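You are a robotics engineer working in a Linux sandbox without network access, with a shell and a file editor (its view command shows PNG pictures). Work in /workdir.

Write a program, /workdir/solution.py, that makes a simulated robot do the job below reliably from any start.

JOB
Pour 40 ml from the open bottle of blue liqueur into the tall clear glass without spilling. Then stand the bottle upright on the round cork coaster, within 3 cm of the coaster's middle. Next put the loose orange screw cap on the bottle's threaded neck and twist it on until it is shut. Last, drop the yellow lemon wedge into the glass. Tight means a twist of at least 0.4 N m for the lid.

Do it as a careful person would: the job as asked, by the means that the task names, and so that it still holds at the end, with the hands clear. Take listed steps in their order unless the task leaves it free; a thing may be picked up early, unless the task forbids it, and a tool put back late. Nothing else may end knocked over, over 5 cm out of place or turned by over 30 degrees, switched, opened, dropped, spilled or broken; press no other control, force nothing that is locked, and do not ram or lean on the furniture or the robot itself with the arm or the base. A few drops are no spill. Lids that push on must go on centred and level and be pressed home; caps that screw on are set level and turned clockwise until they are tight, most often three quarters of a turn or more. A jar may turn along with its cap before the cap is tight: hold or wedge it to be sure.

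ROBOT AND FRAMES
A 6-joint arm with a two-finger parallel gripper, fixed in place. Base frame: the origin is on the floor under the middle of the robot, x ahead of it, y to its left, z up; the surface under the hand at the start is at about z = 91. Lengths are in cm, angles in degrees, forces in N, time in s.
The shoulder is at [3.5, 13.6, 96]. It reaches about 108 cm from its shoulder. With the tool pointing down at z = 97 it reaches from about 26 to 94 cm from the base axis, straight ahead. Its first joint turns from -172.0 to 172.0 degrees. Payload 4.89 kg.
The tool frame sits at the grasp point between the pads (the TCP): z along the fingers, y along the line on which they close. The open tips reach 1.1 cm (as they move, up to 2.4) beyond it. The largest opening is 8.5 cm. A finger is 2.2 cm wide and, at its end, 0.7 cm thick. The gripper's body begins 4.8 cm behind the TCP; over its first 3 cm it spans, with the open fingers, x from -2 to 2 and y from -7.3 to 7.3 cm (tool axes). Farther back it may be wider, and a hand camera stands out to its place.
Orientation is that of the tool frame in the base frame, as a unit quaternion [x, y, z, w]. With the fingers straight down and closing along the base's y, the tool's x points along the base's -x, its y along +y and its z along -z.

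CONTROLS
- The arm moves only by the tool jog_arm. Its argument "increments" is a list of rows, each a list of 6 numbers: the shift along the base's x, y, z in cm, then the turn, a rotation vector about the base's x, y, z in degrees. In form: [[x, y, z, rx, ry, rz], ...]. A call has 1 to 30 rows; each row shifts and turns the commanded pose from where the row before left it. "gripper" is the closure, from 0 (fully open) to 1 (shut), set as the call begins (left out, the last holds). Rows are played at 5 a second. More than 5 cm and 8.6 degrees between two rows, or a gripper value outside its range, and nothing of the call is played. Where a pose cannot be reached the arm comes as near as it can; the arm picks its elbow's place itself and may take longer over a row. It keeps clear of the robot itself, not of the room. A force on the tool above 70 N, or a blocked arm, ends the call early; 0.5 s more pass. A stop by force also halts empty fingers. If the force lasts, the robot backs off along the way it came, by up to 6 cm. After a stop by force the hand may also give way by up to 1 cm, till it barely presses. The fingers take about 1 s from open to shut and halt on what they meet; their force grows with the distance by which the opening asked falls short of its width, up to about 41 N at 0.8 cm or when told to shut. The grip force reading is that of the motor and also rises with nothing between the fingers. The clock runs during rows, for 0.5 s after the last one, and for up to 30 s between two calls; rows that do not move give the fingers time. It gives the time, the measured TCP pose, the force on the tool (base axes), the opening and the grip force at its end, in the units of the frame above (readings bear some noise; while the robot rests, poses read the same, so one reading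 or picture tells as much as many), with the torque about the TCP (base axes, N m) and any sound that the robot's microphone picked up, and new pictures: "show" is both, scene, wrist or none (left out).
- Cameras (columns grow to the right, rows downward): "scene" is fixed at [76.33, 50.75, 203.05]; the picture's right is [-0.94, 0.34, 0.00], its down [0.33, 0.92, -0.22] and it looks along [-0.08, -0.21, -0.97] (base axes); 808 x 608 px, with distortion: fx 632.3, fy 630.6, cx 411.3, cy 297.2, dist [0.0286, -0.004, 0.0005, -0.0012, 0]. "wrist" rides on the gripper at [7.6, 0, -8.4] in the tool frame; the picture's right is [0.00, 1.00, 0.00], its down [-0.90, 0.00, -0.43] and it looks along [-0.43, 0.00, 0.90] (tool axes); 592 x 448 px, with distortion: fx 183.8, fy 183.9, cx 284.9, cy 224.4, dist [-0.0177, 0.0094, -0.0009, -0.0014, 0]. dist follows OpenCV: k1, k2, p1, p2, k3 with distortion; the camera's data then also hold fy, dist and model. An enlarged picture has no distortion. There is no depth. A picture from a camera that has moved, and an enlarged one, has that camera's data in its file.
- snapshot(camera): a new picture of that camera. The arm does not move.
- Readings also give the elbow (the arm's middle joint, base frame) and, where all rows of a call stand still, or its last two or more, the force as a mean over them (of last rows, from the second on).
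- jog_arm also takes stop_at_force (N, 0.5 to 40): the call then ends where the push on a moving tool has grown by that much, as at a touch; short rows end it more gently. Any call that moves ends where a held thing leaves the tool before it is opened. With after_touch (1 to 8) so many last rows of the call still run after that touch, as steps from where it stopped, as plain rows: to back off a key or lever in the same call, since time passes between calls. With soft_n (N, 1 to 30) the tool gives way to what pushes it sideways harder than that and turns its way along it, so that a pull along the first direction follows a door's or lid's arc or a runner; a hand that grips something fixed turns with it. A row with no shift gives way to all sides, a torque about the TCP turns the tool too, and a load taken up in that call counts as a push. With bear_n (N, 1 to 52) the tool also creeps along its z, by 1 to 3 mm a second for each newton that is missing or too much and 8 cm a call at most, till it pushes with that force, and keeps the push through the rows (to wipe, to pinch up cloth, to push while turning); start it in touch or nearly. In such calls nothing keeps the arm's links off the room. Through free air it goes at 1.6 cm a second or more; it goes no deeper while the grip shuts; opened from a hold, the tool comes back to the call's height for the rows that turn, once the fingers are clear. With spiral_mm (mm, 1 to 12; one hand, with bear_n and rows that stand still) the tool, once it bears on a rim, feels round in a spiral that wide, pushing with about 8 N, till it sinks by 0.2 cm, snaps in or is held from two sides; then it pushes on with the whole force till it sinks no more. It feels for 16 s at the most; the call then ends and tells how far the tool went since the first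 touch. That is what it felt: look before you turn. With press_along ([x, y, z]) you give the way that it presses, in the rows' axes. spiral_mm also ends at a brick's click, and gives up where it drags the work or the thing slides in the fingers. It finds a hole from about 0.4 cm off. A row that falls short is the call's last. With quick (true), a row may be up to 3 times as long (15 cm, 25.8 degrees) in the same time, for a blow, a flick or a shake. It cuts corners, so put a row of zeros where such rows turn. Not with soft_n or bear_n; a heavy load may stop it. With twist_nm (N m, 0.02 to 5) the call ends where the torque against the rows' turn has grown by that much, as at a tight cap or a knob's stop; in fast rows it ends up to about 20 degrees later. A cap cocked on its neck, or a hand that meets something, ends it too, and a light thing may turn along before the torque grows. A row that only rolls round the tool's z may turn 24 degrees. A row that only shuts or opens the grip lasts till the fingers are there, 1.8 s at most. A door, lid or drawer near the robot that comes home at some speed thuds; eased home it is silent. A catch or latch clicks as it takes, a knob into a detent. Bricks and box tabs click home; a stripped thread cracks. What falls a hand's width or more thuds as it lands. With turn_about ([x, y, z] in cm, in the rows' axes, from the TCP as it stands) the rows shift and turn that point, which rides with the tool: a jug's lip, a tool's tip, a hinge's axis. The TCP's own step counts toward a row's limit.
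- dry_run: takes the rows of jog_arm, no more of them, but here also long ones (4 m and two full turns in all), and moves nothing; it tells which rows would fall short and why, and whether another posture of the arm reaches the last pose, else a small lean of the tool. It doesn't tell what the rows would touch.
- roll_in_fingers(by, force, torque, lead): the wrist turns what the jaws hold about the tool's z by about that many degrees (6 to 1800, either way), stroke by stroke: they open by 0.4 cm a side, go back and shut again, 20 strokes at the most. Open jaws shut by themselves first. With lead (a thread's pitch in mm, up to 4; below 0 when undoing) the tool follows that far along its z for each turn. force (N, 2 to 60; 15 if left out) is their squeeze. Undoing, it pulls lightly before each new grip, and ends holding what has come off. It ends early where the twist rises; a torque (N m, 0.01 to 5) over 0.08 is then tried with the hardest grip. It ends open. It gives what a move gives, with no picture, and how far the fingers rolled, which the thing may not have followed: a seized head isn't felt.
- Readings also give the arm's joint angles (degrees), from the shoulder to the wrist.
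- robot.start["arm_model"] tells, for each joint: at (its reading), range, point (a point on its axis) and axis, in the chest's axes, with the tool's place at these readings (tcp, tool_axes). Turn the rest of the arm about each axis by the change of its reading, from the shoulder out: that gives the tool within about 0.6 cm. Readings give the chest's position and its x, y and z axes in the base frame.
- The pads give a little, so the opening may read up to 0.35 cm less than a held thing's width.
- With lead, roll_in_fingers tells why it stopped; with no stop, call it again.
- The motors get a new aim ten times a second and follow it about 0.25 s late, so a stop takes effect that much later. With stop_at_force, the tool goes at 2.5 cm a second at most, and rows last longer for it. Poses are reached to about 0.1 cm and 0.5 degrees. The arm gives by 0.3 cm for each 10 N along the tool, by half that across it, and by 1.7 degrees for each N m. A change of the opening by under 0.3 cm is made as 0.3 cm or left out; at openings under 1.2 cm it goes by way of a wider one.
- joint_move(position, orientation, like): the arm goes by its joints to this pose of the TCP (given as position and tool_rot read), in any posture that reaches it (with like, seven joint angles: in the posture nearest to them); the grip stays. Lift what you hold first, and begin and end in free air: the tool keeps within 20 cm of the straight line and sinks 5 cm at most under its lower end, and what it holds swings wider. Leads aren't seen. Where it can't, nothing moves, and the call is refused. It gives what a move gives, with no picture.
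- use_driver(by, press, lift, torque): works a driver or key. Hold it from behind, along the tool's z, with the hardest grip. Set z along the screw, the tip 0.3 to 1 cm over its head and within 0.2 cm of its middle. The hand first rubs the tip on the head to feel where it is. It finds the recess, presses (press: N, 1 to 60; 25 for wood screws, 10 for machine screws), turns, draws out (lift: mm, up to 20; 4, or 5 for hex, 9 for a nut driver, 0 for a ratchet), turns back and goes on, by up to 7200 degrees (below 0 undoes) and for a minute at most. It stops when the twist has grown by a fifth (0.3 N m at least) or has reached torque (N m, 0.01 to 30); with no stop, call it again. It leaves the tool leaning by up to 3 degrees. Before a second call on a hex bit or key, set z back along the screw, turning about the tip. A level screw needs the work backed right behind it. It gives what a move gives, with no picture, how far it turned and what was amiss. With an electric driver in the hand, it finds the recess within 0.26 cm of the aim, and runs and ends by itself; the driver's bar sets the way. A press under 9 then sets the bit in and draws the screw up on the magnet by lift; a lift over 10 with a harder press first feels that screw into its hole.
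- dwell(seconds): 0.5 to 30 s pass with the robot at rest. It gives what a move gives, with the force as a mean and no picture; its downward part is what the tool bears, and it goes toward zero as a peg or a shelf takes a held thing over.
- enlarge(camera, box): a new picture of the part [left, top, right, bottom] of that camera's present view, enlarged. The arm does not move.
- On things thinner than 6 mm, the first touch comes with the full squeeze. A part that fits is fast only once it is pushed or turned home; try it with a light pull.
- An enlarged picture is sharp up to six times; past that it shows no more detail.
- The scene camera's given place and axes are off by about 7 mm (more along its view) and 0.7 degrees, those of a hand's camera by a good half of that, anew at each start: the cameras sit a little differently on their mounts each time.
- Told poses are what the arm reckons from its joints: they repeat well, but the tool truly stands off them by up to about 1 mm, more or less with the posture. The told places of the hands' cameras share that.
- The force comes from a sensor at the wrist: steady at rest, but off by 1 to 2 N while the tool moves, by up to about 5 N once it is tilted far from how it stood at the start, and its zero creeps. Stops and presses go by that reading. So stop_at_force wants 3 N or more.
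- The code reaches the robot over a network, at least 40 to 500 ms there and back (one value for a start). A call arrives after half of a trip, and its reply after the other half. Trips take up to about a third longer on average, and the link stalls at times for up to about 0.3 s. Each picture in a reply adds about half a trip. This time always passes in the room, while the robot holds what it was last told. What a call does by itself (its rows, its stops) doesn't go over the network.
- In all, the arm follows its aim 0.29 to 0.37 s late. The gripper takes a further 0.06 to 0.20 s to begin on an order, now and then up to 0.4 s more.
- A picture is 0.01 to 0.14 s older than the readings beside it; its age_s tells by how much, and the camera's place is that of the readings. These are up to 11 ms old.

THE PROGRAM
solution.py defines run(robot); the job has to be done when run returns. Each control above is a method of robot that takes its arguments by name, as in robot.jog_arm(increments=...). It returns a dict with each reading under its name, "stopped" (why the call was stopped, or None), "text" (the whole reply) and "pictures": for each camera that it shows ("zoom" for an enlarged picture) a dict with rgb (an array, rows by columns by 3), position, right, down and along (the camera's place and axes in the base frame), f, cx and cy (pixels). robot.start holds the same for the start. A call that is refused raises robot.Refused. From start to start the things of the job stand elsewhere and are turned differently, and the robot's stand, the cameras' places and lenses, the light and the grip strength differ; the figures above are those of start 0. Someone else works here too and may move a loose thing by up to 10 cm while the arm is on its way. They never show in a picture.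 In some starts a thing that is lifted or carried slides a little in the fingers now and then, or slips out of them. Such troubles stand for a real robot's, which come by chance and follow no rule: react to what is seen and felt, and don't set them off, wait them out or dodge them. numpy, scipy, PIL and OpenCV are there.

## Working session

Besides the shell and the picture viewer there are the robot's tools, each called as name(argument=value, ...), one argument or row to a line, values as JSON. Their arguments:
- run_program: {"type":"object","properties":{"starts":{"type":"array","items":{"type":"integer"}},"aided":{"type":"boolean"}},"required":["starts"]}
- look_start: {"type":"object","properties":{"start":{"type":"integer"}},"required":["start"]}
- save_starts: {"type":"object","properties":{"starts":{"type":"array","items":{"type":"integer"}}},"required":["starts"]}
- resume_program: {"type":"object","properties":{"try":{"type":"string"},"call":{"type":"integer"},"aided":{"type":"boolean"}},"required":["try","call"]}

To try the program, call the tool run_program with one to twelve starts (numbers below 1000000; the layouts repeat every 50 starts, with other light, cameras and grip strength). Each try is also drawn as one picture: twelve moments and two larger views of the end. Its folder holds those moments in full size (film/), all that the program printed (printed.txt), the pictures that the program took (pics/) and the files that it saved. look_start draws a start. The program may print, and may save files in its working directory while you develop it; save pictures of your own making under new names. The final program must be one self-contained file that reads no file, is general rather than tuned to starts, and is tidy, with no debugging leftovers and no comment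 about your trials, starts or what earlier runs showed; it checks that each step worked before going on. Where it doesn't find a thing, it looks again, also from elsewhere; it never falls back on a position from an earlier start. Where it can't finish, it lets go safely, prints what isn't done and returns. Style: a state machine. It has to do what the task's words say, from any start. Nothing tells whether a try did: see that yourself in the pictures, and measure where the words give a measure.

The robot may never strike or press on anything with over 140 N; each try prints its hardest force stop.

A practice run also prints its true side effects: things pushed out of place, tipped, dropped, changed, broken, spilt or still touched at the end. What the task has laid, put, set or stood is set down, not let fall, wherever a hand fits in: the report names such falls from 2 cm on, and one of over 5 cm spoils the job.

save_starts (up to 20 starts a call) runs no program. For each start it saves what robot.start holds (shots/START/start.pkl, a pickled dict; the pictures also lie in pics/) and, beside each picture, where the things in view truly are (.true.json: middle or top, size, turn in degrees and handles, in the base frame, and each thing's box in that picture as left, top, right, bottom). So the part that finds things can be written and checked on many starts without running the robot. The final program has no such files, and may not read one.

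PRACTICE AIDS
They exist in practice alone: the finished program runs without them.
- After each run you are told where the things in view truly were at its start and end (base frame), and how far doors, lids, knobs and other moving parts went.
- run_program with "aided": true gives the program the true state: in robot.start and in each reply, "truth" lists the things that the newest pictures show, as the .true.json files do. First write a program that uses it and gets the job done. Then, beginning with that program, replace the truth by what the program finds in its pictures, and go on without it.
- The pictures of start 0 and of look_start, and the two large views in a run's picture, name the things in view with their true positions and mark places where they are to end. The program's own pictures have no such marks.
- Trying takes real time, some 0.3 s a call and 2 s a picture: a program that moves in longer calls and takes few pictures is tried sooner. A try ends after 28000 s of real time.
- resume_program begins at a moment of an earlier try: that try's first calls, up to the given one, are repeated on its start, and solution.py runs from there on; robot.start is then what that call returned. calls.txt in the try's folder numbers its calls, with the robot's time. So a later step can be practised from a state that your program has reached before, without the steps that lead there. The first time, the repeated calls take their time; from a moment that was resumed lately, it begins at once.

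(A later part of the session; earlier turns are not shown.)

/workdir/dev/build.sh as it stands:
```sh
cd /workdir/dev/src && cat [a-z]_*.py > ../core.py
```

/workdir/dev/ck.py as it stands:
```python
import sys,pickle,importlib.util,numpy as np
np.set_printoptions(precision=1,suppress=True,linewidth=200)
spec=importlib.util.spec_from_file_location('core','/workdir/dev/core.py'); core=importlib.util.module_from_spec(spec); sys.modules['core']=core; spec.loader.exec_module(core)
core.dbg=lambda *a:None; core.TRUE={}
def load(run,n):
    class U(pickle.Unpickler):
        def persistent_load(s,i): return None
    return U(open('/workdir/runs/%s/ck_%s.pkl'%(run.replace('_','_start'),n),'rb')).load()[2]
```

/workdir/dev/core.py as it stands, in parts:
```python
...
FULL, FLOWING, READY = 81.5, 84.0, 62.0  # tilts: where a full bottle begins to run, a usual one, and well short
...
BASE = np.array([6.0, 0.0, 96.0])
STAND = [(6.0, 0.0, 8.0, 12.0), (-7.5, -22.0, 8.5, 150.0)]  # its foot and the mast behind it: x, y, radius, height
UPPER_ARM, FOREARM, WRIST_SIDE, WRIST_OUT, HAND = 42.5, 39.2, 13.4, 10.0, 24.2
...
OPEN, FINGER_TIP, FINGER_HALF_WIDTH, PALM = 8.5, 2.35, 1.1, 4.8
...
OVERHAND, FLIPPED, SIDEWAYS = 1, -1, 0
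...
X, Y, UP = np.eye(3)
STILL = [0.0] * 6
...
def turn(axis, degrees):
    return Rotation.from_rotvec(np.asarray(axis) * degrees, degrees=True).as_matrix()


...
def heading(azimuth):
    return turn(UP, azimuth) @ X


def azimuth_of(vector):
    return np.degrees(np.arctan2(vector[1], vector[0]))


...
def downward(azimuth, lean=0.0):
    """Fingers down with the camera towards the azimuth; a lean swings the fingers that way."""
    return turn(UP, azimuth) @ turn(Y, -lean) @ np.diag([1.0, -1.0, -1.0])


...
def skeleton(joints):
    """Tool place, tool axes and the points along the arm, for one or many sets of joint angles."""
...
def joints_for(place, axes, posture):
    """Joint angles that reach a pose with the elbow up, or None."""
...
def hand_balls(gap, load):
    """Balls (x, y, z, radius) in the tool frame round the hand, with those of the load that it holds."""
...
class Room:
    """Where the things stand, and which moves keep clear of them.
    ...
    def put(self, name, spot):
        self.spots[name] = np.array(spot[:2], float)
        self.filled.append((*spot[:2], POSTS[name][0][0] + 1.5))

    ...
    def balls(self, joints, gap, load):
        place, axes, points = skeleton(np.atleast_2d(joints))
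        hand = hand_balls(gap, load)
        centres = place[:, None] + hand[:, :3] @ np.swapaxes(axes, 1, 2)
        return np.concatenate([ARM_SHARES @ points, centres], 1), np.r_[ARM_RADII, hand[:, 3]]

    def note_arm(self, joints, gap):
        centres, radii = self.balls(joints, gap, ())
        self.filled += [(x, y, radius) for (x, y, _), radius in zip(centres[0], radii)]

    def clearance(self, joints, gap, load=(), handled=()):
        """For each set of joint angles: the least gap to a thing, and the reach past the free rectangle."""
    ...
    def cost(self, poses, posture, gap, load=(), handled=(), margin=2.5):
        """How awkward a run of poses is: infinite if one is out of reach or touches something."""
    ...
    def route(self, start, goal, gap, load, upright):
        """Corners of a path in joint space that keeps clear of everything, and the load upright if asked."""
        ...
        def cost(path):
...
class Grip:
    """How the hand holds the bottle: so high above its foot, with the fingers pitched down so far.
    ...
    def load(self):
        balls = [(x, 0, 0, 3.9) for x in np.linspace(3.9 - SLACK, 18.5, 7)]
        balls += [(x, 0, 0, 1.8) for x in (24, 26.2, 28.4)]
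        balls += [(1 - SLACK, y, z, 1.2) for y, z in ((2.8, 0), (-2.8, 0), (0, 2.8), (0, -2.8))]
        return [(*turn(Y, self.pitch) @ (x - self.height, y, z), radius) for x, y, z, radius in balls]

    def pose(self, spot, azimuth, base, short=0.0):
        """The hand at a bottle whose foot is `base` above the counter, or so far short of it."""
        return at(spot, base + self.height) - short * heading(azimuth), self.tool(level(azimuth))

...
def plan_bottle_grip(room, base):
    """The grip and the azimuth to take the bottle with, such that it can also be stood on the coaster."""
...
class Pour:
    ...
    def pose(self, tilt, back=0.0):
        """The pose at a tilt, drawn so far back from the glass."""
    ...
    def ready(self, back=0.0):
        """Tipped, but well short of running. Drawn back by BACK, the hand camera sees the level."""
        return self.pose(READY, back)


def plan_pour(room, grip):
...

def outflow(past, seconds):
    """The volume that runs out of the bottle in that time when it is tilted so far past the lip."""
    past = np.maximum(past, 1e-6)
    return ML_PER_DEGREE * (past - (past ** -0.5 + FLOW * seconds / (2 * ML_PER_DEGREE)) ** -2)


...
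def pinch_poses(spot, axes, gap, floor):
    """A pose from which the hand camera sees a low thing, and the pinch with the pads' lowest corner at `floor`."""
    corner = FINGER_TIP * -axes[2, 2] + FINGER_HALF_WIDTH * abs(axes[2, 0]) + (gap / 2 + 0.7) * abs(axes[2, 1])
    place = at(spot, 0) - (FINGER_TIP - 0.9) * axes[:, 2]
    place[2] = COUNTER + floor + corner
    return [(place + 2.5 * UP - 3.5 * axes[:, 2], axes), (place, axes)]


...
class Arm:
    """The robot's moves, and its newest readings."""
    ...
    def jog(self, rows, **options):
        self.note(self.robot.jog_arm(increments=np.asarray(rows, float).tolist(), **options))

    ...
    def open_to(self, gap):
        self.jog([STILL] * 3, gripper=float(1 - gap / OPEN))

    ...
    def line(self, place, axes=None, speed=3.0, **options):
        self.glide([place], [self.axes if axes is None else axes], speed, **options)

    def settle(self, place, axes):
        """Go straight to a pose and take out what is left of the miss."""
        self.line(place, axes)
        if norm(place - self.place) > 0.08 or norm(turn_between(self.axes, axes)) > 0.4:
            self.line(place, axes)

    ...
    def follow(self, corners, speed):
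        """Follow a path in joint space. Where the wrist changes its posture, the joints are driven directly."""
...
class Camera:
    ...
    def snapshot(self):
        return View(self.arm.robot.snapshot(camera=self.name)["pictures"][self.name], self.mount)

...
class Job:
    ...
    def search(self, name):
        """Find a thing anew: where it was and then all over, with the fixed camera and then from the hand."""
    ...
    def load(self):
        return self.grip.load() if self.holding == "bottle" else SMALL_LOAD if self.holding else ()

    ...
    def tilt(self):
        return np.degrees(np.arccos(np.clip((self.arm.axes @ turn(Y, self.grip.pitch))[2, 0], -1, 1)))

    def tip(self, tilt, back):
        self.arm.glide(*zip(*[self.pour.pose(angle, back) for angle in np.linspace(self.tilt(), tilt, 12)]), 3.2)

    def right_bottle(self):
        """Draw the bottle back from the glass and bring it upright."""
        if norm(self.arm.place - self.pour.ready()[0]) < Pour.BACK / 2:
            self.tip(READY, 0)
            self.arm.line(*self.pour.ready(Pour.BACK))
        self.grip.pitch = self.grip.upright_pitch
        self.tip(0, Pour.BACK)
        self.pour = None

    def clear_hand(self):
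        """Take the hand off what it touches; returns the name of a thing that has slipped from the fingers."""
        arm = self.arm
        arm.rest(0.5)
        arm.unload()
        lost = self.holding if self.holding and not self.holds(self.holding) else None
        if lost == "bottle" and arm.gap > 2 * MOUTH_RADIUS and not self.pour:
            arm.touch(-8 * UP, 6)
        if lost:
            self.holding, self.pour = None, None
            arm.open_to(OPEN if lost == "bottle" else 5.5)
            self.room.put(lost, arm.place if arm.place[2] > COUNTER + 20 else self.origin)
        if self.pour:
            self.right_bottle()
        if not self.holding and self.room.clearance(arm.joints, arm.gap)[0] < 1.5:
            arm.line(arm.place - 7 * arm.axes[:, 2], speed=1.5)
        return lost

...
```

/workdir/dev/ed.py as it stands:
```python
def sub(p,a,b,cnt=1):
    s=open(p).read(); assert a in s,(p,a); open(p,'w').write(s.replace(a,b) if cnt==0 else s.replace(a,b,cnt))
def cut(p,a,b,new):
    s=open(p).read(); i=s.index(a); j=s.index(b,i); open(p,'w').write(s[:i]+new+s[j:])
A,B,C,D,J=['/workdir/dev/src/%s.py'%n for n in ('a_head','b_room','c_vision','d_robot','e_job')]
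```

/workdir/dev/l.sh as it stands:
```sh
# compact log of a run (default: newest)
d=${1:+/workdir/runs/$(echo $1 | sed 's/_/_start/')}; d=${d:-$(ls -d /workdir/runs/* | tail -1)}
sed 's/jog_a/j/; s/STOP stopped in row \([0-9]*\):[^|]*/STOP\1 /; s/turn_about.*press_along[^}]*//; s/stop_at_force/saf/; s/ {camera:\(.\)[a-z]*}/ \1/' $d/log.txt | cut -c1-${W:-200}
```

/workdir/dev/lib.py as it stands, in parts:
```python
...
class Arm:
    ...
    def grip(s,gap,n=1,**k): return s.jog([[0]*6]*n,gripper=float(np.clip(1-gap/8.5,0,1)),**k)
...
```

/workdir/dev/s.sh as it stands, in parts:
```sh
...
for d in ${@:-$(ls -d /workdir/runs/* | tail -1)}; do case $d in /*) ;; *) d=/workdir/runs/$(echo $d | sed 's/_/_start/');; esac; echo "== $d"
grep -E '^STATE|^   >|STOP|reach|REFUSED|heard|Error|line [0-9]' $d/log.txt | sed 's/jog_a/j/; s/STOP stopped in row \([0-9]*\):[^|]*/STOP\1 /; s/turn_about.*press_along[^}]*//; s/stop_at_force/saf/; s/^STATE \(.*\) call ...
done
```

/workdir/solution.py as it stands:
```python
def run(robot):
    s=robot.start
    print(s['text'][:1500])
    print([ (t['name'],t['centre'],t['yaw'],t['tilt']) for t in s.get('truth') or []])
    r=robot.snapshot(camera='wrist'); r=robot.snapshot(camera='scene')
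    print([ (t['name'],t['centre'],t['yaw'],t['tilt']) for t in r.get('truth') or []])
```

```bash
cd /workdir/dev; cp v3.py ../solution.py; cat > b1.py <<'EOF'
from core import *
np.set_printoptions(precision=1,suppress=True,linewidth=200)
j=np.array([45.2,-17.4,132.7,24.9,-114.4,47.3])
p,a,pts=skeleton(j); print(p); print(pts)
room=Room(np.array([70,50,200.])); room.put('glass',(55,26)); 
g=Grip(16.3,22)
c,r=room.balls(j,7.1,g.load())
for k,(x,rad) in enumerate(zip(c[0],r)):
    d=norm(x[:2]-BASE[:2])
    if d<22: print(k,x,rad,'horiz gap',(d-rad).round(1),'bottom',(x[2]-rad).round(1))
print(room.clearance(j,7.1,g.load()))
EOF
python b1.py; grep -l "robot's body" ../runs/*/log.txt; grep -h "robot's body\|meet" ../runs/*/log.txt | cut -c1-300 | head; W=250 sh l.sh 070_236 | grep -A4 "DOSE" | tail -6; python - <<'EOF'
import pickle
s=pickle.load(open('/workdir/shots/36/start.pkl','rb')); print(s.keys()); print(s['arm_model'])
EOF
```

```text
[ 35.1  34.1 109.6]
[[ -3.5   9.4  96. ]
 [-12.5   0.4 136.6]
 [ -3.   -9.  136.6]
 [ 22.   16.1 119.8]
 [ 12.5  25.6 119.8]
 [ 12.5  25.5 109.8]]
0 [ -5.3   7.6 104.1] 6.5 horiz gap 7.1 bottom 97.6
1 [ -7.1   5.8 112.2] 6.5 horiz gap 7.8 bottom 105.7
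2 [ -8.9   4.  120.3] 6.5 horiz gap 8.9 bottom 113.8
3 [-10.7   2.2 128.4] 6.5 horiz gap 10.3 bottom 121.9
4 [-12.5   0.4 136.6] 6.5 horiz gap 12.0 bottom 130.1
5 [-13.9   1.8 136.6] 7.0 horiz gap 13.0 bottom 129.6
6 [ -3.   -9.  136.6] 6.5 horiz gap 6.2 bottom 130.1
7 [  1.3  -4.7 133.7] 5.3 horiz gap 1.4 bottom 128.4
8 [  5.3  -0.7 131. ] 5.3 horiz gap -4.3 bottom 125.7
9 [  9.5   3.6 128.2] 5.3 horiz gap -0.3 bottom 122.9
10 [ 13.8   7.8 125.3] 5.3 horiz gap 5.7 bottom 120.0
11 [ 17.8  11.9 122.7] 5.3 horiz gap 11.4 bottom 117.4
(array([-1.2]), array([18.8]))
../runs/034_start4/log.txt
../runs/035_start4/log.txt
  #16 jog_a18 t34.0 p[41.13,31.64,124.64] F[-2.1,-1.6,-6.4] T[0.05,-0.96,0.25] g8.53 out of reach, approached as far as the arm can: row 16 (row 16: the arm would meet the robot's body; short by 2.5 cm and 6.0 degrees) 
  #18 jog_a8 t36.5 p[41.13,31.65,124.64] F[-2.4,-1.8,-7.0] T[0.07,-1.02,0.27] g8.53 out of reach, approached as far as the arm can: row 1 (row 1: the arm would meet the robot's body; short by 0.4 cm and 0.0 degrees) 
  #20 jog_a8 t38.9 p[41.13,31.65,124.64] F[-2.0,-1.5,-6.5] T[0.05,-0.96,0.24] g8.53 out of reach, approached as far as the arm can: row 1 (row 1: the arm would meet the robot's body; short by 0.4 cm and 0.0 degrees) 
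  #22 jog_a8 t41.4 p[41.13,31.66,124.64] F[-2.4,-1.6,-6.6] T[0.05,-0.98,0.24] g8.53 out of reach, approached as far as the arm can: row 1 (row 1: the arm would meet the robot's body; short by 0.4 cm and 0.0 degrees) 
  #24 jog_a8 t43.8 p[41.13,31.65,124.64] F[-2.4,-1.5,-6.8] T[0.07,-1.0,0.23] g8.53 out of reach, approached as far as the arm can: row 1 (row 1: the arm would meet the robot's body; short by 0.4 cm and 0.0 degrees) 
30 would fall short: row 22, 23, 24, 25, 26, 27, 28, 29 (row 22: the arm would meet the robot's body; short by 0.9 cm and 0.0 degrees; no clear posture reaches the last pose from here; it does with the tool turned by [4.0, 14.0, -2.0] degrees about the base axes)
45 would fall short: row 15, 16, 17, 18, 19, 20, 21, 22, 23, 24, 25, 26, 27, 28, 29 (row 15: the arm would meet the robot's body; short by 0.6 cm and 0.0 degrees; no clear posture reaches the last pose from here; it does with the tool turned by [10.0, 10.0, -3.0]
60 would fall short: row 15, 16, 17, 18, 19, 20, 21, 22, 23, 24, 25, 26, 27, 28, 29 (row 15: the arm would meet the robot's body; short by 1.7 cm and 0.0 degrees; another posture of the arm reaches the last pose)
75 would fall short: row 14, 15, 16, 17, 18, 19, 20, 21, 22, 23, 24, 25, 26, 27, 28, 29 (row 14: the arm would meet the robot's body; short by 0.6 cm and 0.0 degrees; another posture of the arm reaches the last pose)
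90 would fall short: row 12, 13, 14, 15, 16, 17, 18, 19, 20, 21, 22, 23, 24, 25, 26, 27, 28, 29 (row 12: the arm would meet the robot's body; short by 1.2 cm and 0.0 degrees; another posture of the arm reaches the last pose)
--
   > DOSE 84.84 3.60 38.7 past 0.15 wanted 1.8 predicted 0.7 got 0.8
  #79 j15 t153.1 p[33.89,37.78,108.81] F[1.2,3.0,-9.7] T[0.02,-0.06,-0.29] g7.19  |bottle 33.8,37.7,111.6 y-140 t0
STATE stand_bottle call 79
  #80 j10 t156.1 p[44.13,41.3,108.39] F[1.4,3.4,-9.6] T[-0.01,-0.04,-0.36] g7.19  |bottle 44.0,41.2,111.2 y-145 t0
  #81 enlar s 
dict_keys(['stopped', 'text', 'time', 'position', 'tool_rot', 'ft_force', 'wrist_torque', 'finger_gap', 'grasp_force', 'joint angles', 'elbow', 'chest position', 'chest axes', 'pictures', 'arm_model'])
{'at': [-19.19, -16.97, 0.0, 72.42, 55.55, 89.99, -19.25], 'range': [[-170.0, 170.0], [-95.0, 112.0], [0.0, 0.0], [2.0, 164.0], [-66.0, 273.0], [-170.0, 170.0], [-175.0, 175.0]], 'point': [[6.0, 0.0, 0.0], [10.54, 13.03, 0.0], [10.54, 13.03, 0.0], [-5.49, 4.74, 40.65], [25.0, -5.87, 62.88], [29.18, 6.12, 62.88], [38.64, 2.83, 52.9]], 'axis': [[0.0, 0.0, 1.0], [0.3287, 0.9444, 0.0], [0.0, 0.0, 0.0], [0.3287, 0.9444, 0.0], [-0.3287, -0.9444, 0.0], [-0.9444, 0.3287, -0.0019], [0.0019, -0.0006, -1.0]], 'slides': [False, False, False, False, False, False, False], 'tcp': [38.67, 2.82, 38.7], 'tool_axes': [[-1.0, -0.001, -0.0019], [-0.001, 1.0, -0.0006], [0.0019, -0.0006, -1.0]]}
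```

```bash
cd /workdir/dev; ls ../runs/069_start236/film; python - <<'EOF'
import cv2,glob
f=sorted(glob.glob('/workdir/runs/069_start236/film/*.png'))
a=cv2.imread(f[-1]); b=cv2.imread(f[0]); print(a.shape)
import numpy as np
cv2.imwrite('m.jpg',np.hstack([cv2.resize((255*(x[0:420,400:808]/255.)**0.6).astype(np.uint8),None,fx=2,fy=2) for x in (a,b)]))
EOF
```

```text
00_0s.png
01_20s.png
02_33s.png
03_47s.png
04_58s.png
05_78s.png
06_89s.png
07_107s.png
08_119s.png
09_144s.png
10_161s.png
11_187s.png
(400, 640, 3)
```

View /workdir/dev/m.jpg

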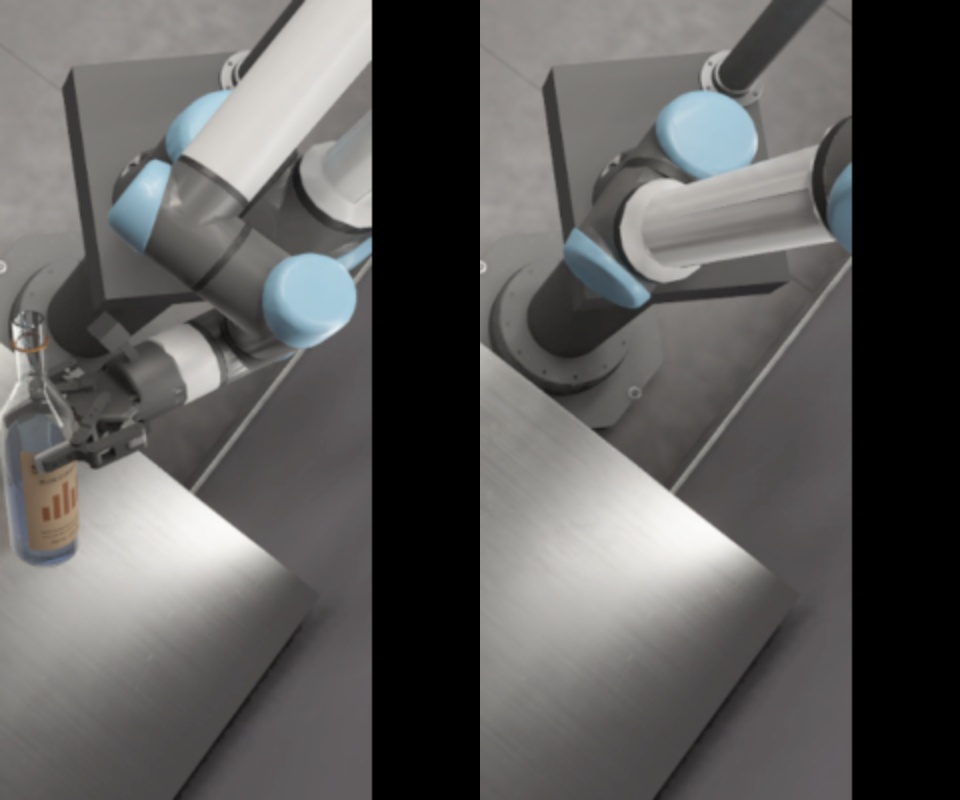

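```bash
cd /workdir/dev; cat >> b1.py <<'EOF'
n=len(ARM_RADII)
own=norm(c[0,n:,None]-c[0,None,:n],axis=-1)-r[n:,None]-r[:n]
print('hand rows, arm cols'); H=hand_balls(7.1,g.load())
for k in range(len(H)): 
    if own[k,:14].min()<8: print(k,H[k],own[k])
print('bottoms',(c[0,:,2]-r).min(), np.argmin(c[0,:,2]-r))
EOF
python b1.py | tail -12; grep -n "robot's body" ../runs/03[45]_start4/log.txt | cut -c1-200 | head -30; grep -h "joint" ../runs/034_start4/log.txt | head -3; grep -v "^ *#" ../runs/035_start4/log.txt | head -30 | cut -c1-200; cat ../runs/035_start4/solution.py | head -40
```

```text
9 [  9.5   3.6 128.2] 5.3 horiz gap -0.3 bottom 122.9
10 [ 13.8   7.8 125.3] 5.3 horiz gap 5.7 bottom 120.0
11 [ 17.8  11.9 122.7] 5.3 horiz gap 11.4 bottom 117.4
(array([-1.2]), array([18.8]))
hand rows, arm cols
11 [  0.    0.  -10.5   4.1] [27.9 30.1 33.8 38.7 44.6 44.3 44.8 39.4 33.3 26.8 20.3 14.4  9.4  7.4  6.4  8.9  5.8  4.1]
12 [  0.    0.  -14.5   4.3] [23.9 26.1 29.9 35.  41.1 40.7 41.7 36.4 30.4 24.  17.8 12.2  8.1  5.4  3.7  6.   2.2 -0.1]
13 [  0.    0.  -19.    4.7] [19.3 21.4 25.4 30.8 37.1 36.7 38.3 33.1 27.2 21.1 15.2 10.2  7.5  4.2  1.5  3.3 -1.5 -5. ]
14 [  0.    0.  -24.2   5.8] [ 13.5  15.5  19.8  25.5  32.   31.6  34.   29.1  23.4  17.7  12.5   8.4   7.5   3.9   0.4   1.2  -4.3 -11.3]
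17 [ 8.   0.  -9.7  3.1] [29.7 30.7 33.4 37.4 42.6 42.5 41.3 35.9 29.6 23.  16.3 10.1  4.   3.1  4.3  8.6  7.1  8. ]
27 [11.2  0.  -4.5  1.8] [36.4 37.1 39.3 42.8 47.4 47.5 45.3 39.8 33.6 27.  20.4 14.2  7.4  8.  10.3 14.6 14.  15.3]
bottoms 95.76068725995437 46
../runs/034_start4/log.txt:22:  #16 jog_a18 t34.0 p[41.13,31.64,124.64] F[-2.1,-1.6,-6.4] T[0.05,-0.96,0.25] g8.53 out of reach, approached as far as the arm can: row 16 (row 16: the arm would meet th
../runs/034_start4/log.txt:26:  #18 jog_a8 t36.5 p[41.13,31.65,124.64] F[-2.4,-1.8,-7.0] T[0.07,-1.02,0.27] g8.53 out of reach, approached as far as the arm can: row 1 (row 1: the arm would meet the r
../runs/034_start4/log.txt:30:  #20 jog_a8 t38.9 p[41.13,31.65,124.64] F[-2.0,-1.5,-6.5] T[0.05,-0.96,0.24] g8.53 out of reach, approached as far as the arm can: row 1 (row 1: the arm would meet the r
../runs/034_start4/log.txt:34:  #22 jog_a8 t41.4 p[41.13,31.66,124.64] F[-2.4,-1.6,-6.6] T[0.05,-0.98,0.24] g8.53 out of reach, approached as far as the arm can: row 1 (row 1: the arm would meet the r
../runs/034_start4/log.txt:38:  #24 jog_a8 t43.8 p[41.13,31.65,124.64] F[-2.4,-1.5,-6.8] T[0.07,-1.0,0.23] g8.53 out of reach, approached as far as the arm can: row 1 (row 1: the arm would meet the ro
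../runs/035_start4/log.txt:9:30 would fall short: row 22, 23, 24, 25, 26, 27, 28, 29 (row 22: the arm would meet the robot's body; short by 0.9 cm and 0.0 degrees; no clear posture reaches the last po
../runs/035_start4/log.txt:10:45 would fall short: row 15, 16, 17, 18, 19, 20, 21, 22, 23, 24, 25, 26, 27, 28, 29 (row 15: the arm would meet the robot's body; short by 0.6 cm and 0.0 degrees; no clea
../runs/035_start4/log.txt:11:60 would fall short: row 15, 16, 17, 18, 19, 20, 21, 22, 23, 24, 25, 26, 27, 28, 29 (row 15: the arm would meet the robot's body; short by 1.7 cm and 0.0 degrees; another
../runs/035_start4/log.txt:12:75 would fall short: row 14, 15, 16, 17, 18, 19, 20, 21, 22, 23, 24, 25, 26, 27, 28, 29 (row 14: the arm would meet the robot's body; short by 0.6 cm and 0.0 degrees; ano
../runs/035_start4/log.txt:13:90 would fall short: row 12, 13, 14, 15, 16, 17, 18, 19, 20, 21, 22, 23, 24, 25, 26, 27, 28, 29 (row 12: the arm would meet the robot's body; short by 1.2 cm and 0.0 degr
../runs/035_start4/log.txt:14:105 would fall short: row 9, 10, 11, 12, 13, 14, 15, 16, 17, 18, 19, 20, 21, 22, 23, 24, 25, 26, 27, 28, 29 (row 9: the arm would meet the robot's body; short by 0.5 cm a
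../runs/035_start4/log.txt:15:120 would fall short: row 6, 7, 8, 9, 10, 11, 12, 13, 14, 15, 16, 17, 18, 19, 20, 21, 22, 23, 24, 25, 26, 27, 28, 29 (row 6: the arm would meet the robot's body; short by
../runs/035_start4/log.txt:16:135 would fall short: row 4, 5, 6, 7, 8, 9, 10, 11, 12, 13, 14, 15, 16, 17, 18, 19, 20, 21, 22, 23, 24, 25, 26, 27, 28, 29 (row 4: the arm would meet the robot's body; sh
  #15 joint t29.9 p[37.92,51.13,143.53] F[-2.7,-1.9,-3.9] T[0.39,0.04,-0.37] g8.53 
dict_keys(['stopped', 'text', 'every row is in reach', 'truth', 'pictures'])
-75 every row is in reach
-60 every row is in reach
-45 every row is in reach
-30 every row is in reach
-15 every row is in reach
0 every row is in reach
15 every row is in reach
30 would fall short: row 22, 23, 24, 25, 26, 27, 28, 29 (row 22: the arm would meet the robot's body; short by 0.9 cm and 0.0 degrees; no clear posture reaches the last pose from here; it does with th
45 would fall short: row 15, 16, 17, 18, 19, 20, 21, 22, 23, 24, 25, 26, 27, 28, 29 (row 15: the arm would meet the robot's body; short by 0.6 cm and 0.0 degrees; no clear posture reaches the last pos
60 would fall short: row 15, 16, 17, 18, 19, 20, 21, 22, 23, 24, 25, 26, 27, 28, 29 (row 15: the arm would meet the robot's body; short by 1.7 cm and 0.0 degrees; another posture of the arm reaches th
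75 would fall short: row 14, 15, 16, 17, 18, 19, 20, 21, 22, 23, 24, 25, 26, 27, 28, 29 (row 14: the arm would meet the robot's body; short by 0.6 cm and 0.0 degrees; another posture of the arm reache
90 would fall short: row 12, 13, 14, 15, 16, 17, 18, 19, 20, 21, 22, 23, 24, 25, 26, 27, 28, 29 (row 12: the arm would meet the robot's body; short by 1.2 cm and 0.0 degrees; another posture of the ar
105 would fall short: row 9, 10, 11, 12, 13, 14, 15, 16, 17, 18, 19, 20, 21, 22, 23, 24, 25, 26, 27, 28, 29 (row 9: the arm would meet the robot's body; short by 0.5 cm and 0.0 degrees; another postur
120 would fall short: row 6, 7, 8, 9, 10, 11, 12, 13, 14, 15, 16, 17, 18, 19, 20, 21, 22, 23, 24, 25, 26, 27, 28, 29 (row 6: the arm would meet the robot's body; short by 4.2 cm and 10.0 degrees; anot
135 would fall short: row 4, 5, 6, 7, 8, 9, 10, 11, 12, 13, 14, 15, 16, 17, 18, 19, 20, 21, 22, 23, 24, 25, 26, 27, 28, 29 (row 4: the arm would meet the robot's body; short by 0.7 cm and 2.0 degrees;
import sys; sys.path.insert(0,'/workdir/dev')
import p1
def run(robot): p1.run(robot)
```

```bash
cd /workdir/runs; for f in 0[45-7]*/log.txt; do grep -H -B2 -E "TROUBLE the (lemon|cap) is not|TROUBLE the arm was held" $f | grep -E "#" | grep -iE "STOP|g0|g1\.[0-4]" | sed 's/\/log.txt-//; s/F\[[^]]*\] T\[[^]]*\]//; s/stopped in row/row/' | cut -c1-230; done | head -40; grep -lE "lemon|cap|held up" 06[1489]*/printed.txt | while read f; do grep -H -E "^(take|drop|set|shift|recover)" $f | head -2; done
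```

```text
042_start107  #144 jog_a9 {stop_at_force:8} t307.8 p[90.15,5.63,94.19]  g4.52 
042_start107  #145 jog_a3 {gripper:0.84} t309.6 p[90.15,5.62,94.22]  g1.33 
042_start107  #157 jog_a9 {stop_at_force:8} t330.2 p[89.8,5.79,94.46]  g4.49 
042_start107  #158 jog_a3 {gripper:0.84} t332.1 p[89.79,5.79,94.46]  g1.36 
042_start107  #170 jog_a9 {stop_at_force:8} t353.3 p[89.82,5.77,94.42]  g4.52 
042_start107  #171 jog_a3 {gripper:0.84} t355.3 p[89.82,5.77,94.42]  g1.33 
042_start107  #183 jog_a9 {stop_at_force:8} t376.3 p[89.87,5.76,94.51]  g4.52 
042_start107  #184 jog_a3 {gripper:0.84} t378.2 p[89.87,5.76,94.5]  g1.33 
042_start107  #196 jog_a9 {stop_at_force:8} t399.4 p[89.9,5.77,94.53]  g4.52 
042_start107  #197 jog_a3 {gripper:0.84} t401.4 p[89.9,5.77,94.53]  g1.33 
042_start131  #17 jog_a9 {stop_at_force:8} t30.0 p[104.97,18.56,94.48]  g4.52 
042_start131  #18 jog_a3 {gripper:0.84} t32.0 p[105.05,18.56,94.44]  g1.33  |lemon 106.1,19.0,91.9 y61 t0
042_start131  #30 jog_a9 {stop_at_force:8} t55.0 p[105.1,18.23,94.22]  g4.49 
042_start131  #31 jog_a3 {gripper:0.84} t56.9 p[105.09,18.22,94.23]  g1.44  |lemon 106.4,18.8,91.9 y61 t0
042_start131  #43 jog_a9 {stop_at_force:8} t77.0 p[105.33,18.05,94.19]  g4.49 
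042_start131  #44 jog_a3 {gripper:0.84} t79.0 p[105.39,18.05,94.18]  g1.4  |lemon 106.7,18.6,91.9 y57 t0
043_start131  #78 jog_a10 t127.8 p[76.15,59.96,102.98]  g3.86 STOP row 10: the force on the tool passed it stops so far: 1, the hardest at 78 N  |bottle 80.0,63.4,105.9 y88 t0
046_start115  #122 jog_a23 t260.3 p[71.05,9.27,104.98]  g1.31 STOP row 9: the held thing left the tool; th  |lemon 65.6,20.5,91.7 y22 t121
050_start115  #137 jog_a14 t288.5 p[67.4,9.02,97.68]  g1.4 STOP row 9: the held thing left the tool; th  |lemon 63.9,12.1,91.5 y47 t120
054_start125  #136 jog_a23 t325.0 p[91.0,5.52,112.58]  g1.32 STOP row 18: the held thing left the tool; t heard: thud  |lemon 98.6,-0.6,91.9 y30 t0
056_start122  #138 jog_a16 t289.8 p[69.28,35.91,116.64]  g3.52 STOP row 7: the held thing left the tool; th  |bottle 70.3,33.1,106.0 y96 t19
057_start122  #157 jog_a4 t306.3 p[76.71,26.54,114.62]  g3.67 STOP row 4: the held thing left the tool; th  |bottle 77.2,26.8,106.5 y96 t1
059_start170  #37 jog_a14 t71.8 p[82.56,46.67,111.93]  g5.63 STOP row 8: the held thing left the tool; th  |bottle 82.8,47.0,105.9 y133 t0
061_start209/printed.txt:drop_lemon: the arm was held up
064_start213/printed.txt:take_lemon: the arm was held up
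064_start222/printed.txt:shift_lemon: the arm was held up
069_start236/printed.txt:recover: the arm was held up
069_start236/printed.txt:recover: the arm was held up
069_start246/printed.txt:drop_lemon: the arm was held up
069_start246/printed.txt:recover: the lemon is nowhere to be seen
```

```bash
cd /workdir/dev; python - <<'EOF'
from ed import *
sub(A,'(-7.5, -22.0, 8.5, 150.0)','(-7.5, -22.0, 9.5, 150.0)')
sub(B,'''def outflow(past''','''def plan_righting(room, pour):
    """How far back from the glass the bottle is brought upright: as far as the arm has room for."""
    return min((pour.BACK, 11.0, 6.0, 0.0), key=lambda back: room.cost(
        [pour.pose(tilt, back) for tilt in (READY, 30, 0)], SIDEWAYS, 7.3, pour.grip.load(), ["glass"]) - 3 * back)


def outflow(past''')
cut(J,'    def right_bottle(self):','    def clear_hand(self):','''    def right_bottle(self):
        """Draw the bottle back from the glass and bring it upright."""
        if self.tilt() > READY + 3:
            self.tip(READY, 0)
        self.grip.pitch = self.grip.upright_pitch
        back = plan_righting(self.room, self.pour)
        self.arm.line(*self.pour.pose(self.tilt(), back))
        self.tip(0, back)
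        self.pour = None

''')
EOF
sh build.sh; cat sim.py
```

```text
"""kinematic dry run of the whole state machine: python sim.py first last [shake]"""
import sys,json,glob,time,io,contextlib
from ck import *
from core import *
from multiprocessing import Pool
SH={'blue curacao bottle':'bottle','tall glass':'glass','coaster':'coaster','lemon wedge':'lemon','lid':'cap','lime wedge':'lime'}
class Refused(Exception): pass
class Dummy:
    def __getattr__(s,n): return s
    def __call__(s,*a,**k): return s
def one(arg):
    L,seed=arg; rng=np.random.default_rng(1000*L+abs(seed))
    start=pickle.load(open('/workdir/shots/%d/start.pkl'%L,'rb')); start.pop('truth',None)
    class R: pass
    R.start=start; R.Refused=Refused
    job=Job(R); arm=job.arm; log=[]; W=dict(CACHE[L]['spots']); lw=[CACHE[L]['lw']]; job.room.edges=CACHE[L]['edges']; st={'gap':9,'past':0,'n':0,'t':0,'flips':0}
    if seed>0:
        while True:
            k=rng.choice(['bottle','glass','coaster','lemon','cap']); p=W[k]+rng.uniform(4,10)*heading(rng.uniform(0,360))[:2]
            if all(norm(p-v)>POSTS[k][0][0]+POSTS[n][0][0]+1 for n,v in W.items() if n!=k) and norm(p-BASE[:2])<100: break
        W[k]=p; log.append('moved %s %s'%(k,p))
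    def jog(rows,gripper=None,turn_about=None,**o):
        arm.stopped=False; st['n']+=1; arm.time+=0.2*len(rows)+0.8
        if gripper is not None:
            arm.gap=OPEN*(1-gripper)
            if arm.gap<1.4: arm.gap={'take_bottle':7.3,'take_cap':3.4,'take_lemon':1.8}[st['state']]
        if 'bear_n' in o and turn_about is not None and not st.get('sunk'): arm.place=arm.place-1.6*UP; st['sunk']=1
        for r in np.array(rows,float):
            T=turn(r[3:],1); place=arm.place+r[:3]
            if turn_about is not None: place=place+turn_about-T@turn_about; turn_about=T@turn_about
            axes=T@arm.axes; q=joints_for(place,axes,np.sign(arm.joints[4]))
            if q is None or abs(q-arm.joints).max()>45:
                if st['state']!='calibrate' or q is None: log.append('SHORT %s %s'%(st['state'],arm.joints.round())); return
            arm.place,arm.axes,arm.joints=place,axes,q
            skip={'take_bottle':['bottle'],'stand_bottle':['bottle','coaster'],'take_cap':['cap'],'set_cap':['bottle'],'tighten_cap':['bottle'],'take_lemon':['lemon'],'shift_lemon':['lemon'],'draw_coaster':['coaster']}.get(st['state'],[])
            if st['state'] in('dose','line_up','aim','drop_lemon'): skip=['glass']
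            if 'tight' in job.done and st['state']=='tighten_cap': skip=[]
            if st['state'] in('take_lemon','shift_lemon') and 'stood' in job.done: skip=['lemon']
            g,past=job.room.clearance(q,arm.gap,job.load() if job.holding=='bottle' and arm.place[2]>job.grip.height+SLACK+93 else (),skip)
            c,rad=job.room.balls(q,arm.gap,job.load()); c=c[0]
            for n in('glass','bottle'):
                if n in job.room.spots and n not in skip:
                    for pr,ph in POSTS[n]:
                        b,a=norm(c[:,:2]-W[n],axis=1)-pr,c[:,2]-COUNTER-ph; g=(np.where((a>0)&(b>0),np.hypot(a,b),np.maximum(a,b))-rad).min()
                        if g<st['gap']: st['gap'],st['where']=g,st['state']+':'+n
            st['past']=max(st['past'],past[0])
        arm.force=np.array([0,0,-10.5 if job.holding=='bottle' else 60 if st['state']=='tighten_cap' else 0])
        if st['state']=='tighten_cap' and len(rows)==13: arm.torque=np.array([0,0,.6])
    def touch(shift,force,speed=0):
        jog([[*(shift*{6.5:4.4/6.5,9.0:8/9,12.0:11/12,3.5:0.3,1.3:0.45}.get(round(norm(shift),1),0.8)),0,0,0]]); return True
    def drive(q): arm.joints=q; arm.place,arm.axes,_=skeleton(q); st['flips']+=1
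    arm.jog,arm.touch,arm.drive=jog,touch,drive
    def rest(s): arm.time+=s; arm.force=np.array([0,0,-10.5 if job.holding else 60 if st['state']=='tighten_cap' else 0])
    arm.rest=rest; arm.unload=lambda:None
    for cam in(job.scene,job.hand): cam.snapshot=cam.close_up=Dummy()
    def find(view,name,spot,half):
        if name=='lemon': job.lengthwise=lw[0]
        return W[name].copy() if name in W and abs(W[name]-spot).max()<half+2 else None
    job.find=find; job.cap_edges=lambda v,s:np.array([s,s]); job.find_capped=lambda:W['bottle']
    def neck(v,s,b):
        if seed<0 and st['state']=='stand_bottle' and not st.get('again'): st['again']=1; return np.array(s[:2])+1.5*heading(rng.uniform(0,360))[:2]
        return np.array(s[:2])
    core.find_neck=neck; core.fit_round=lambda v,s,*a:(s,None); core.find_collar=lambda *a:np.zeros(3)
    core.fit_hand_mount=lambda s,spot:(np.zeros(6),spot,0); core.fit_scene_mount=lambda *a:np.zeros(6); core.counter_edges=lambda *a:CACHE[L]['edges']
    core.bottle_pattern=lambda *a:np.arange(5.)
    core.gauge=lambda *a:job.poured+20; core.holds_wedge=core.coaster_edge_shows=lambda *a:True
    if hasattr(job,'gauge'): job.gauge=Dummy(); job.gauge.read=core.gauge
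    note=job.note
    def noted(name,spot):
        if st['state'] in('stand_bottle','shift_lemon','give_up'):
            if name=='lemon': lw[0]=azimuth_of(arm.axes[:,1])+90
            W[name]=np.array(spot[:2])
        note(name,spot)
    job.note=noted; step=job.step; seq=[]
    def stepped(s):
        st['state']=s; seq.append(s); t=time.process_time()
        if s=='draw_coaster':
            try: P=plan_drawing(job.room)
            except Trouble: log.append('TROUBLE draw'); raise
            d=P[1][0]-P[0][0]; g=W['coaster']+(d*(1-0.9/norm(d)))[:2]; log.append('lean %.0f'%np.degrees(np.arccos(min(1,-P[0][1][2,2])))); log.append('draw %.1f'%norm(g-W['coaster'])); W['coaster']=g
        if s=='aim' and 'grip' not in st: st['grip']=(job.grip.height,job.grip.pitch)
        try: return step(s)
        except Trouble as e: log.append('TROUBLE %s %s'%(s,e)); raise
        finally: st['t']=max(st['t'],time.process_time()-t)
    job.step=stepped
    with contextlib.redirect_stdout(io.StringIO()): job.run('survey')
    ok=len(job.done)==5; odd=not ok or any(l.startswith(('TR','SH')) for l in log) or st['gap']<0.3 or st['past']>8
    return ok,odd,'%d/%d %s grip%s gap %.1f %s past %.0f cpu %.0f %s%s'%(L,seed,'ok' if ok else 'FAIL',st.get('grip'),st['gap'],st.get('where'),st['past'],st['t'],'shift ' if 'shift_lemon' in seq else '','; '.join(list(dict.fromkeys(log))[:4]))
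def layout(L):
    import t8; r,q,T=t8.room_of(L); return dict(spots=r.spots,lw=T['lemon wedge']['yaw'],edges=r.edges)
try: CACHE=pickle.load(open('/workdir/dev/layouts.pkl','rb'))
except FileNotFoundError: CACHE=[layout(L) for L in range(50)]; pickle.dump(CACHE,open('/workdir/dev/layouts.pkl','wb'))
if __name__=='__main__':
    jobs=[(L,s) for L in eval(sys.argv[1]) for s in eval(sys.argv[2])] if sys.argv[2]!='-' else eval(sys.argv[1])
    with Pool() as p: res=p.map(one,jobs,1)
    for t in [t for ok,odd,t in sorted(res,key=lambda r:r[0]) if odd or len(sys.argv)>3][:25]: print(t[:200])
    print(sum(r[0] for r in res),'of',len(res))
```

```bash
cd /workdir/dev; time OMP_NUM_THREADS=1 python sim.py "range(50)" "[0,1]"
```

```text
20/0 ok grip(16.3, 12) gap 0.1 take_bottle:glass past 0 cpu 2 
20/1 ok grip(16.3, 12) gap 0.1 take_bottle:glass past 0 cpu 2 moved lemon [93.2 -7.6]
33/0 ok grip(12.0, 0) gap 0.3 take_bottle:glass past 5 cpu 2 
100 of 100
real	6m25.141s
user	12m30.088s
sys	0m3.393s
```

```bash
cd /workdir/dev; cat > b2.py <<'EOF'
import pickle,sys
from core import *
import core
np.set_printoptions(precision=1,suppress=True,linewidth=200)
CACHE=pickle.load(open('layouts.pkl','rb'))
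def mast(room,poses):
    out=[]
    for p in poses:
        q=joints_for(*p,SIDEWAYS)
        if q is None: return -99
        c,r=room.balls(q,7.3,()); out.append((norm(c[0][:,:2]-(-7.5,-22),axis=1)-7.3-r).min())
    return min(out)
for L in range(50):
    room=Room(np.array([70,50,200.])); room.edges=CACHE[L]['edges']
    st=pickle.load(open('/workdir/shots/%d/start.pkl'%L,'rb')); room.eye=np.array(st['pictures']['scene']['position']); room.note_arm(np.delete(np.array(st['joint angles']),2),8.5)
    for n,s in CACHE[L]['spots'].items(): room.put(n,s)
    if norm(room.spots['glass']-BASE[:2])>72: continue
    grip,az=plan_bottle_grip(room,0); room.spots.pop('bottle')
    pour=plan_pour(room,grip)
    poses=lambda: [pour.pose(t,16) for t in (0,20,40,62)]
    m=mast(room,poses()); worst=m
    for dh in (0,1.5,3):
        for dp in (-4,4):
            g=Grip(grip.height+dh,grip.pitch+dp); pour.grip=g; worst=min(worst,mast(room,poses()))
    print(L,room.spots['glass'],(grip.height,grip.pitch),'az %.0f side %d mast %.1f worst %.1f'%(pour.azimuth-azimuth_of(pour.glass-BASE[:2]),pour.side,m,worst))
EOF
python b2.py
```

```text
1 [69.2  2.6] (12.0, 0) az 0 side 1 mast 7.0 worst 6.6
5 [45.  32.1] (12.0, 0) az -16 side 1 mast 8.3 worst 3.6
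6 [70.1 29. ] (12.0, 0) az 0 side -1 mast 12.0 worst 11.8
15 [72.2 22.9] (12.0, 0) az 24 side 1 mast 10.6 worst 10.1
18 [40.4 26.9] (16.3, 12) az 104 side 1 mast 18.4 worst 17.7
19 [75.4 17.5] (12.0, 0) az 0 side 1 mast 11.9 worst 9.5
33 [56.8 15.1] (12.0, 0) az 72 side 1 mast 10.4 worst 10.1
36 [55. 26.] (12.0, 0) az -8 side 1 mast 4.6 worst -0.2
37 [73.7 16. ] (12.0, 0) az 0 side -1 mast 12.2 worst 12.1
47 [71.1 22.9] (12.0, 0) az 0 side 1 mast 9.8 worst 7.4
```

```bash
cd /workdir/dev; cat >> b2.py <<'EOF'
    if L in (5,36,33):
        for h in (12,14,15.7,17.5):
            pour.grip=Grip(h,grip.pitch); b=plan_righting(room,pour); print('    ',h,b,'mast %.1f'%mast(room,[pour.pose(t,b) for t in (0,20,40,62)]),'gauge pose %.1f'%mast(room,[pour.ready(16)]))
EOF
python b2.py | grep -B1 "^    "
```

```text
5 [45.  32.1] (12.0, 0) az -16 side 1 mast 8.3 worst 3.6
     12 16.0 mast 8.3 gauge pose 9.2
     14 16.0 mast 5.5 gauge pose 7.4
     15.7 16.0 mast 2.8 gauge pose 5.3
     17.5 11.0 mast 2.0 gauge pose 3.0
--
33 [56.8 15.1] (12.0, 0) az 72 side 1 mast 10.4 worst 10.1
     12 16.0 mast 10.4 gauge pose 10.4
     14 16.0 mast 10.3 gauge pose 10.3
     15.7 16.0 mast 10.3 gauge pose 10.3
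     17.5 16.0 mast 10.5 gauge pose 10.5
36 [55. 26.] (12.0, 0) az -8 side 1 mast 4.6 worst -0.2
     12 16.0 mast 4.6 gauge pose 5.5
     14 11.0 mast 5.2 gauge pose 3.3
     15.7 11.0 mast 3.1 gauge pose 1.6
     17.5 6.0 mast 5.4 gauge pose -0.0
```

```bash
cd /workdir/dev; python - <<'EOF'
import glob,re
rows=[]
for f in sorted(glob.glob('../runs/0[4-7]*/log.txt')):
    L=open(f).read().split('\n'); on=False; g=[]; lean=None; extra=''
    for l in L:
        if l.startswith('   > lemon'): lean=l.split('lean')[-1].strip()[:4] if 'lean' in l else '?'
        if 'gripper:0.84' in l: on=True; g=[]; extra=''
        elif on and 'gripper' in l or on and 'TROUBLE' in l:
            on=False; rows.append((f[8:-8],lean,g,extra+(' LOST' if 'TROUBLE' in l else '')))
        if on:
            m=re.search(r' g([0-9.]+)',l)
            if m and '#' in l: g.append(float(m.group(1)))
            if 'SLID lemon' in l or 'HELD lemon' in l: extra+=' '+re.sub(' +',' ',l[l.index('['):l.index(']')+1])
n=0
for r in rows:
    if r[2] and r[2][0]>1.5:
        n+=1
        if max(r[2])-min(r[2])>0.17 or r[3].count('[')>1: print(r[0],r[1],r[2][:7],r[3][:110])
print(n)
EOF
```

```text
045_start100 41.9 [1.64, 1.6, 1.56, 1.56, 1.56]  [-0.51 0.01 2.24] [-0.75 -0.21 2.26]
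046_start100 42.0 [1.76, 1.68, 1.56, 1.56, 1.56]  [-0.42 -0.07 2.19]
046_start114 34.9 [1.77, 1.65, 1.59, 1.59]  [-0.52 -0.1 2.01]
046_start114 0.0 [1.83, 1.83, 1.83, 1.83, 1.83, 1.68, 1.59]  [-0.31 -0. 1.55] [-0.28 -0.31 1.73]
046_start115 7.00 [1.68, 1.68, 1.31]  [0.08 0.12 1.79] [ 4.48 -12.77 12.21] LOST
046_start122 8.53 [1.84, 1.84, 1.63, 1.63, 1.63, 1.63, 1.63]  [-0.04 0.04 1.65] [-0.09 0.21 1.91]
050_start115 34.9 [4.07, 4.07, 1.4]  [-0.31 0. 2.38] [-3.44 -4.67 5.12] LOST
054_start122 22.0 [3.36, 1.32]  [-3.33 0.27 7.63] LOST
054_start125 0.0 [1.85, 1.85, 1.85, 1.32]  [-0.13 0.07 1.64] [-12.36 6.58 18.08] LOST
070_start236 0.0 [1.8, 1.8, 1.61, 1.61, 1.61]  [-0.06 -0.13 1.64] [-0.1 -0.26 1.98]
86
```

```bash
cd /workdir/dev; cat > w2.py <<'EOF'
import sys; sys.path.insert(0,'/workdir/dev')
import numpy as np, core
from core import *
def run(robot,variants):
    T={}
    class A(Arm):
        def note(s,r):
            Arm.note(s,r); s.f=r['grasp_force']
            for t in r.get('truth') or []: T[t['name']]=t
    arm=A(robot); room=Room(np.zeros(3))
    room.put('bottle',T['blue curacao bottle']['centre']); room.put('glass',T['tall glass']['centre']); room.note_arm(arm.joints,8.5)
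    def wedge():
        t=T['lemon wedge']; return np.array(t['centre']),t['yaw'],t['tilt']
    first=True
    for floor,bank,pinch in variants:
        c,yaw,tilt=wedge()
        if c[2]<91 or norm(c[:2]-BASE[:2])>88: print('gone',c); return
        rind=heading(yaw+90)*(1 if tilt<60 else -1)
        az=min((yaw,yaw+180),key=lambda a:abs((a-azimuth_of(BASE-c)-20+180)%360-180))
        axes=turn(np.cross(UP,rind),bank)@downward(az)
        look,pin=pinch_poses(c[:2],axes,2.2,max(floor,0.2)); pin=(pin[0]+UP*1.2*abs(np.sin(np.radians(bank))),axes)
        if tilt>60: pin=(pin[0]-0.0*rind,axes)
        arm.open_to(3.6)
        if first:
            arm.follow(room.route(arm.joints,joints_for(*look,OVERHAND),3.6,(),False),4); first=False
            robot.snapshot(camera='wrist')
        arm.line(*look); arm.settle(pin[0]+0.6*UP,axes); arm.line(*pin,speed=0.5)
        z0=arm.place[2]
        if floor<0:
            arm.jog([STILL]*6,bear_n=-floor,press_along=[0,0,-1]); 
            arm.jog([STILL]*8,bear_n=-floor,press_along=[0,0,-1],gripper=1-pinch/OPEN)
        else: arm.open_to(pinch)
        out='floor %g bank %g tilt0 %g dz %.2f Fz %.0f g %.2f f%.0f'%(floor,bank,tilt,arm.place[2]-z0,arm.force[2],arm.gap,arm.f); base=arm.place.copy()
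        def st():
            c,y,t=wedge(); return ' | g%.2f f%.0f z%.2f t%g'%(arm.gap,arm.f,((c-arm.place)@arm.axes)[2],t)
        out+=st()
        arm.line(base+1.2*UP,speed=0.6); out+=st()
        for g in (1.0,0.0):
            if arm.gap<1.4: out+=' LOST'; break
            arm.jog([STILL]*20,gripper=1-g/OPEN); out+=st()
        else:
            if arm.gap<1.4: out+=' LOST'
        print(out)
        if arm.gap>1.4: arm.line(base+0.4*UP,speed=0.6)
        arm.open_to(3.6); arm.line(base+4*UP); robot.snapshot(camera='wrist') if norm(wedge()[0]-c)>6 else 0
EOF
cat > ../solution.py <<'EOF'
import sys; sys.path.insert(0,'/workdir/dev')
import w2
def run(robot): w2.run(robot,[(-4,0,1.35),(-4,8,1.35),(-4,15,1.35),(-4,-8,1.35),(0.2,0,1.35),(-4,0,1.35),(0.2,0,1.35)])
EOF
```

```text
(no output)
```

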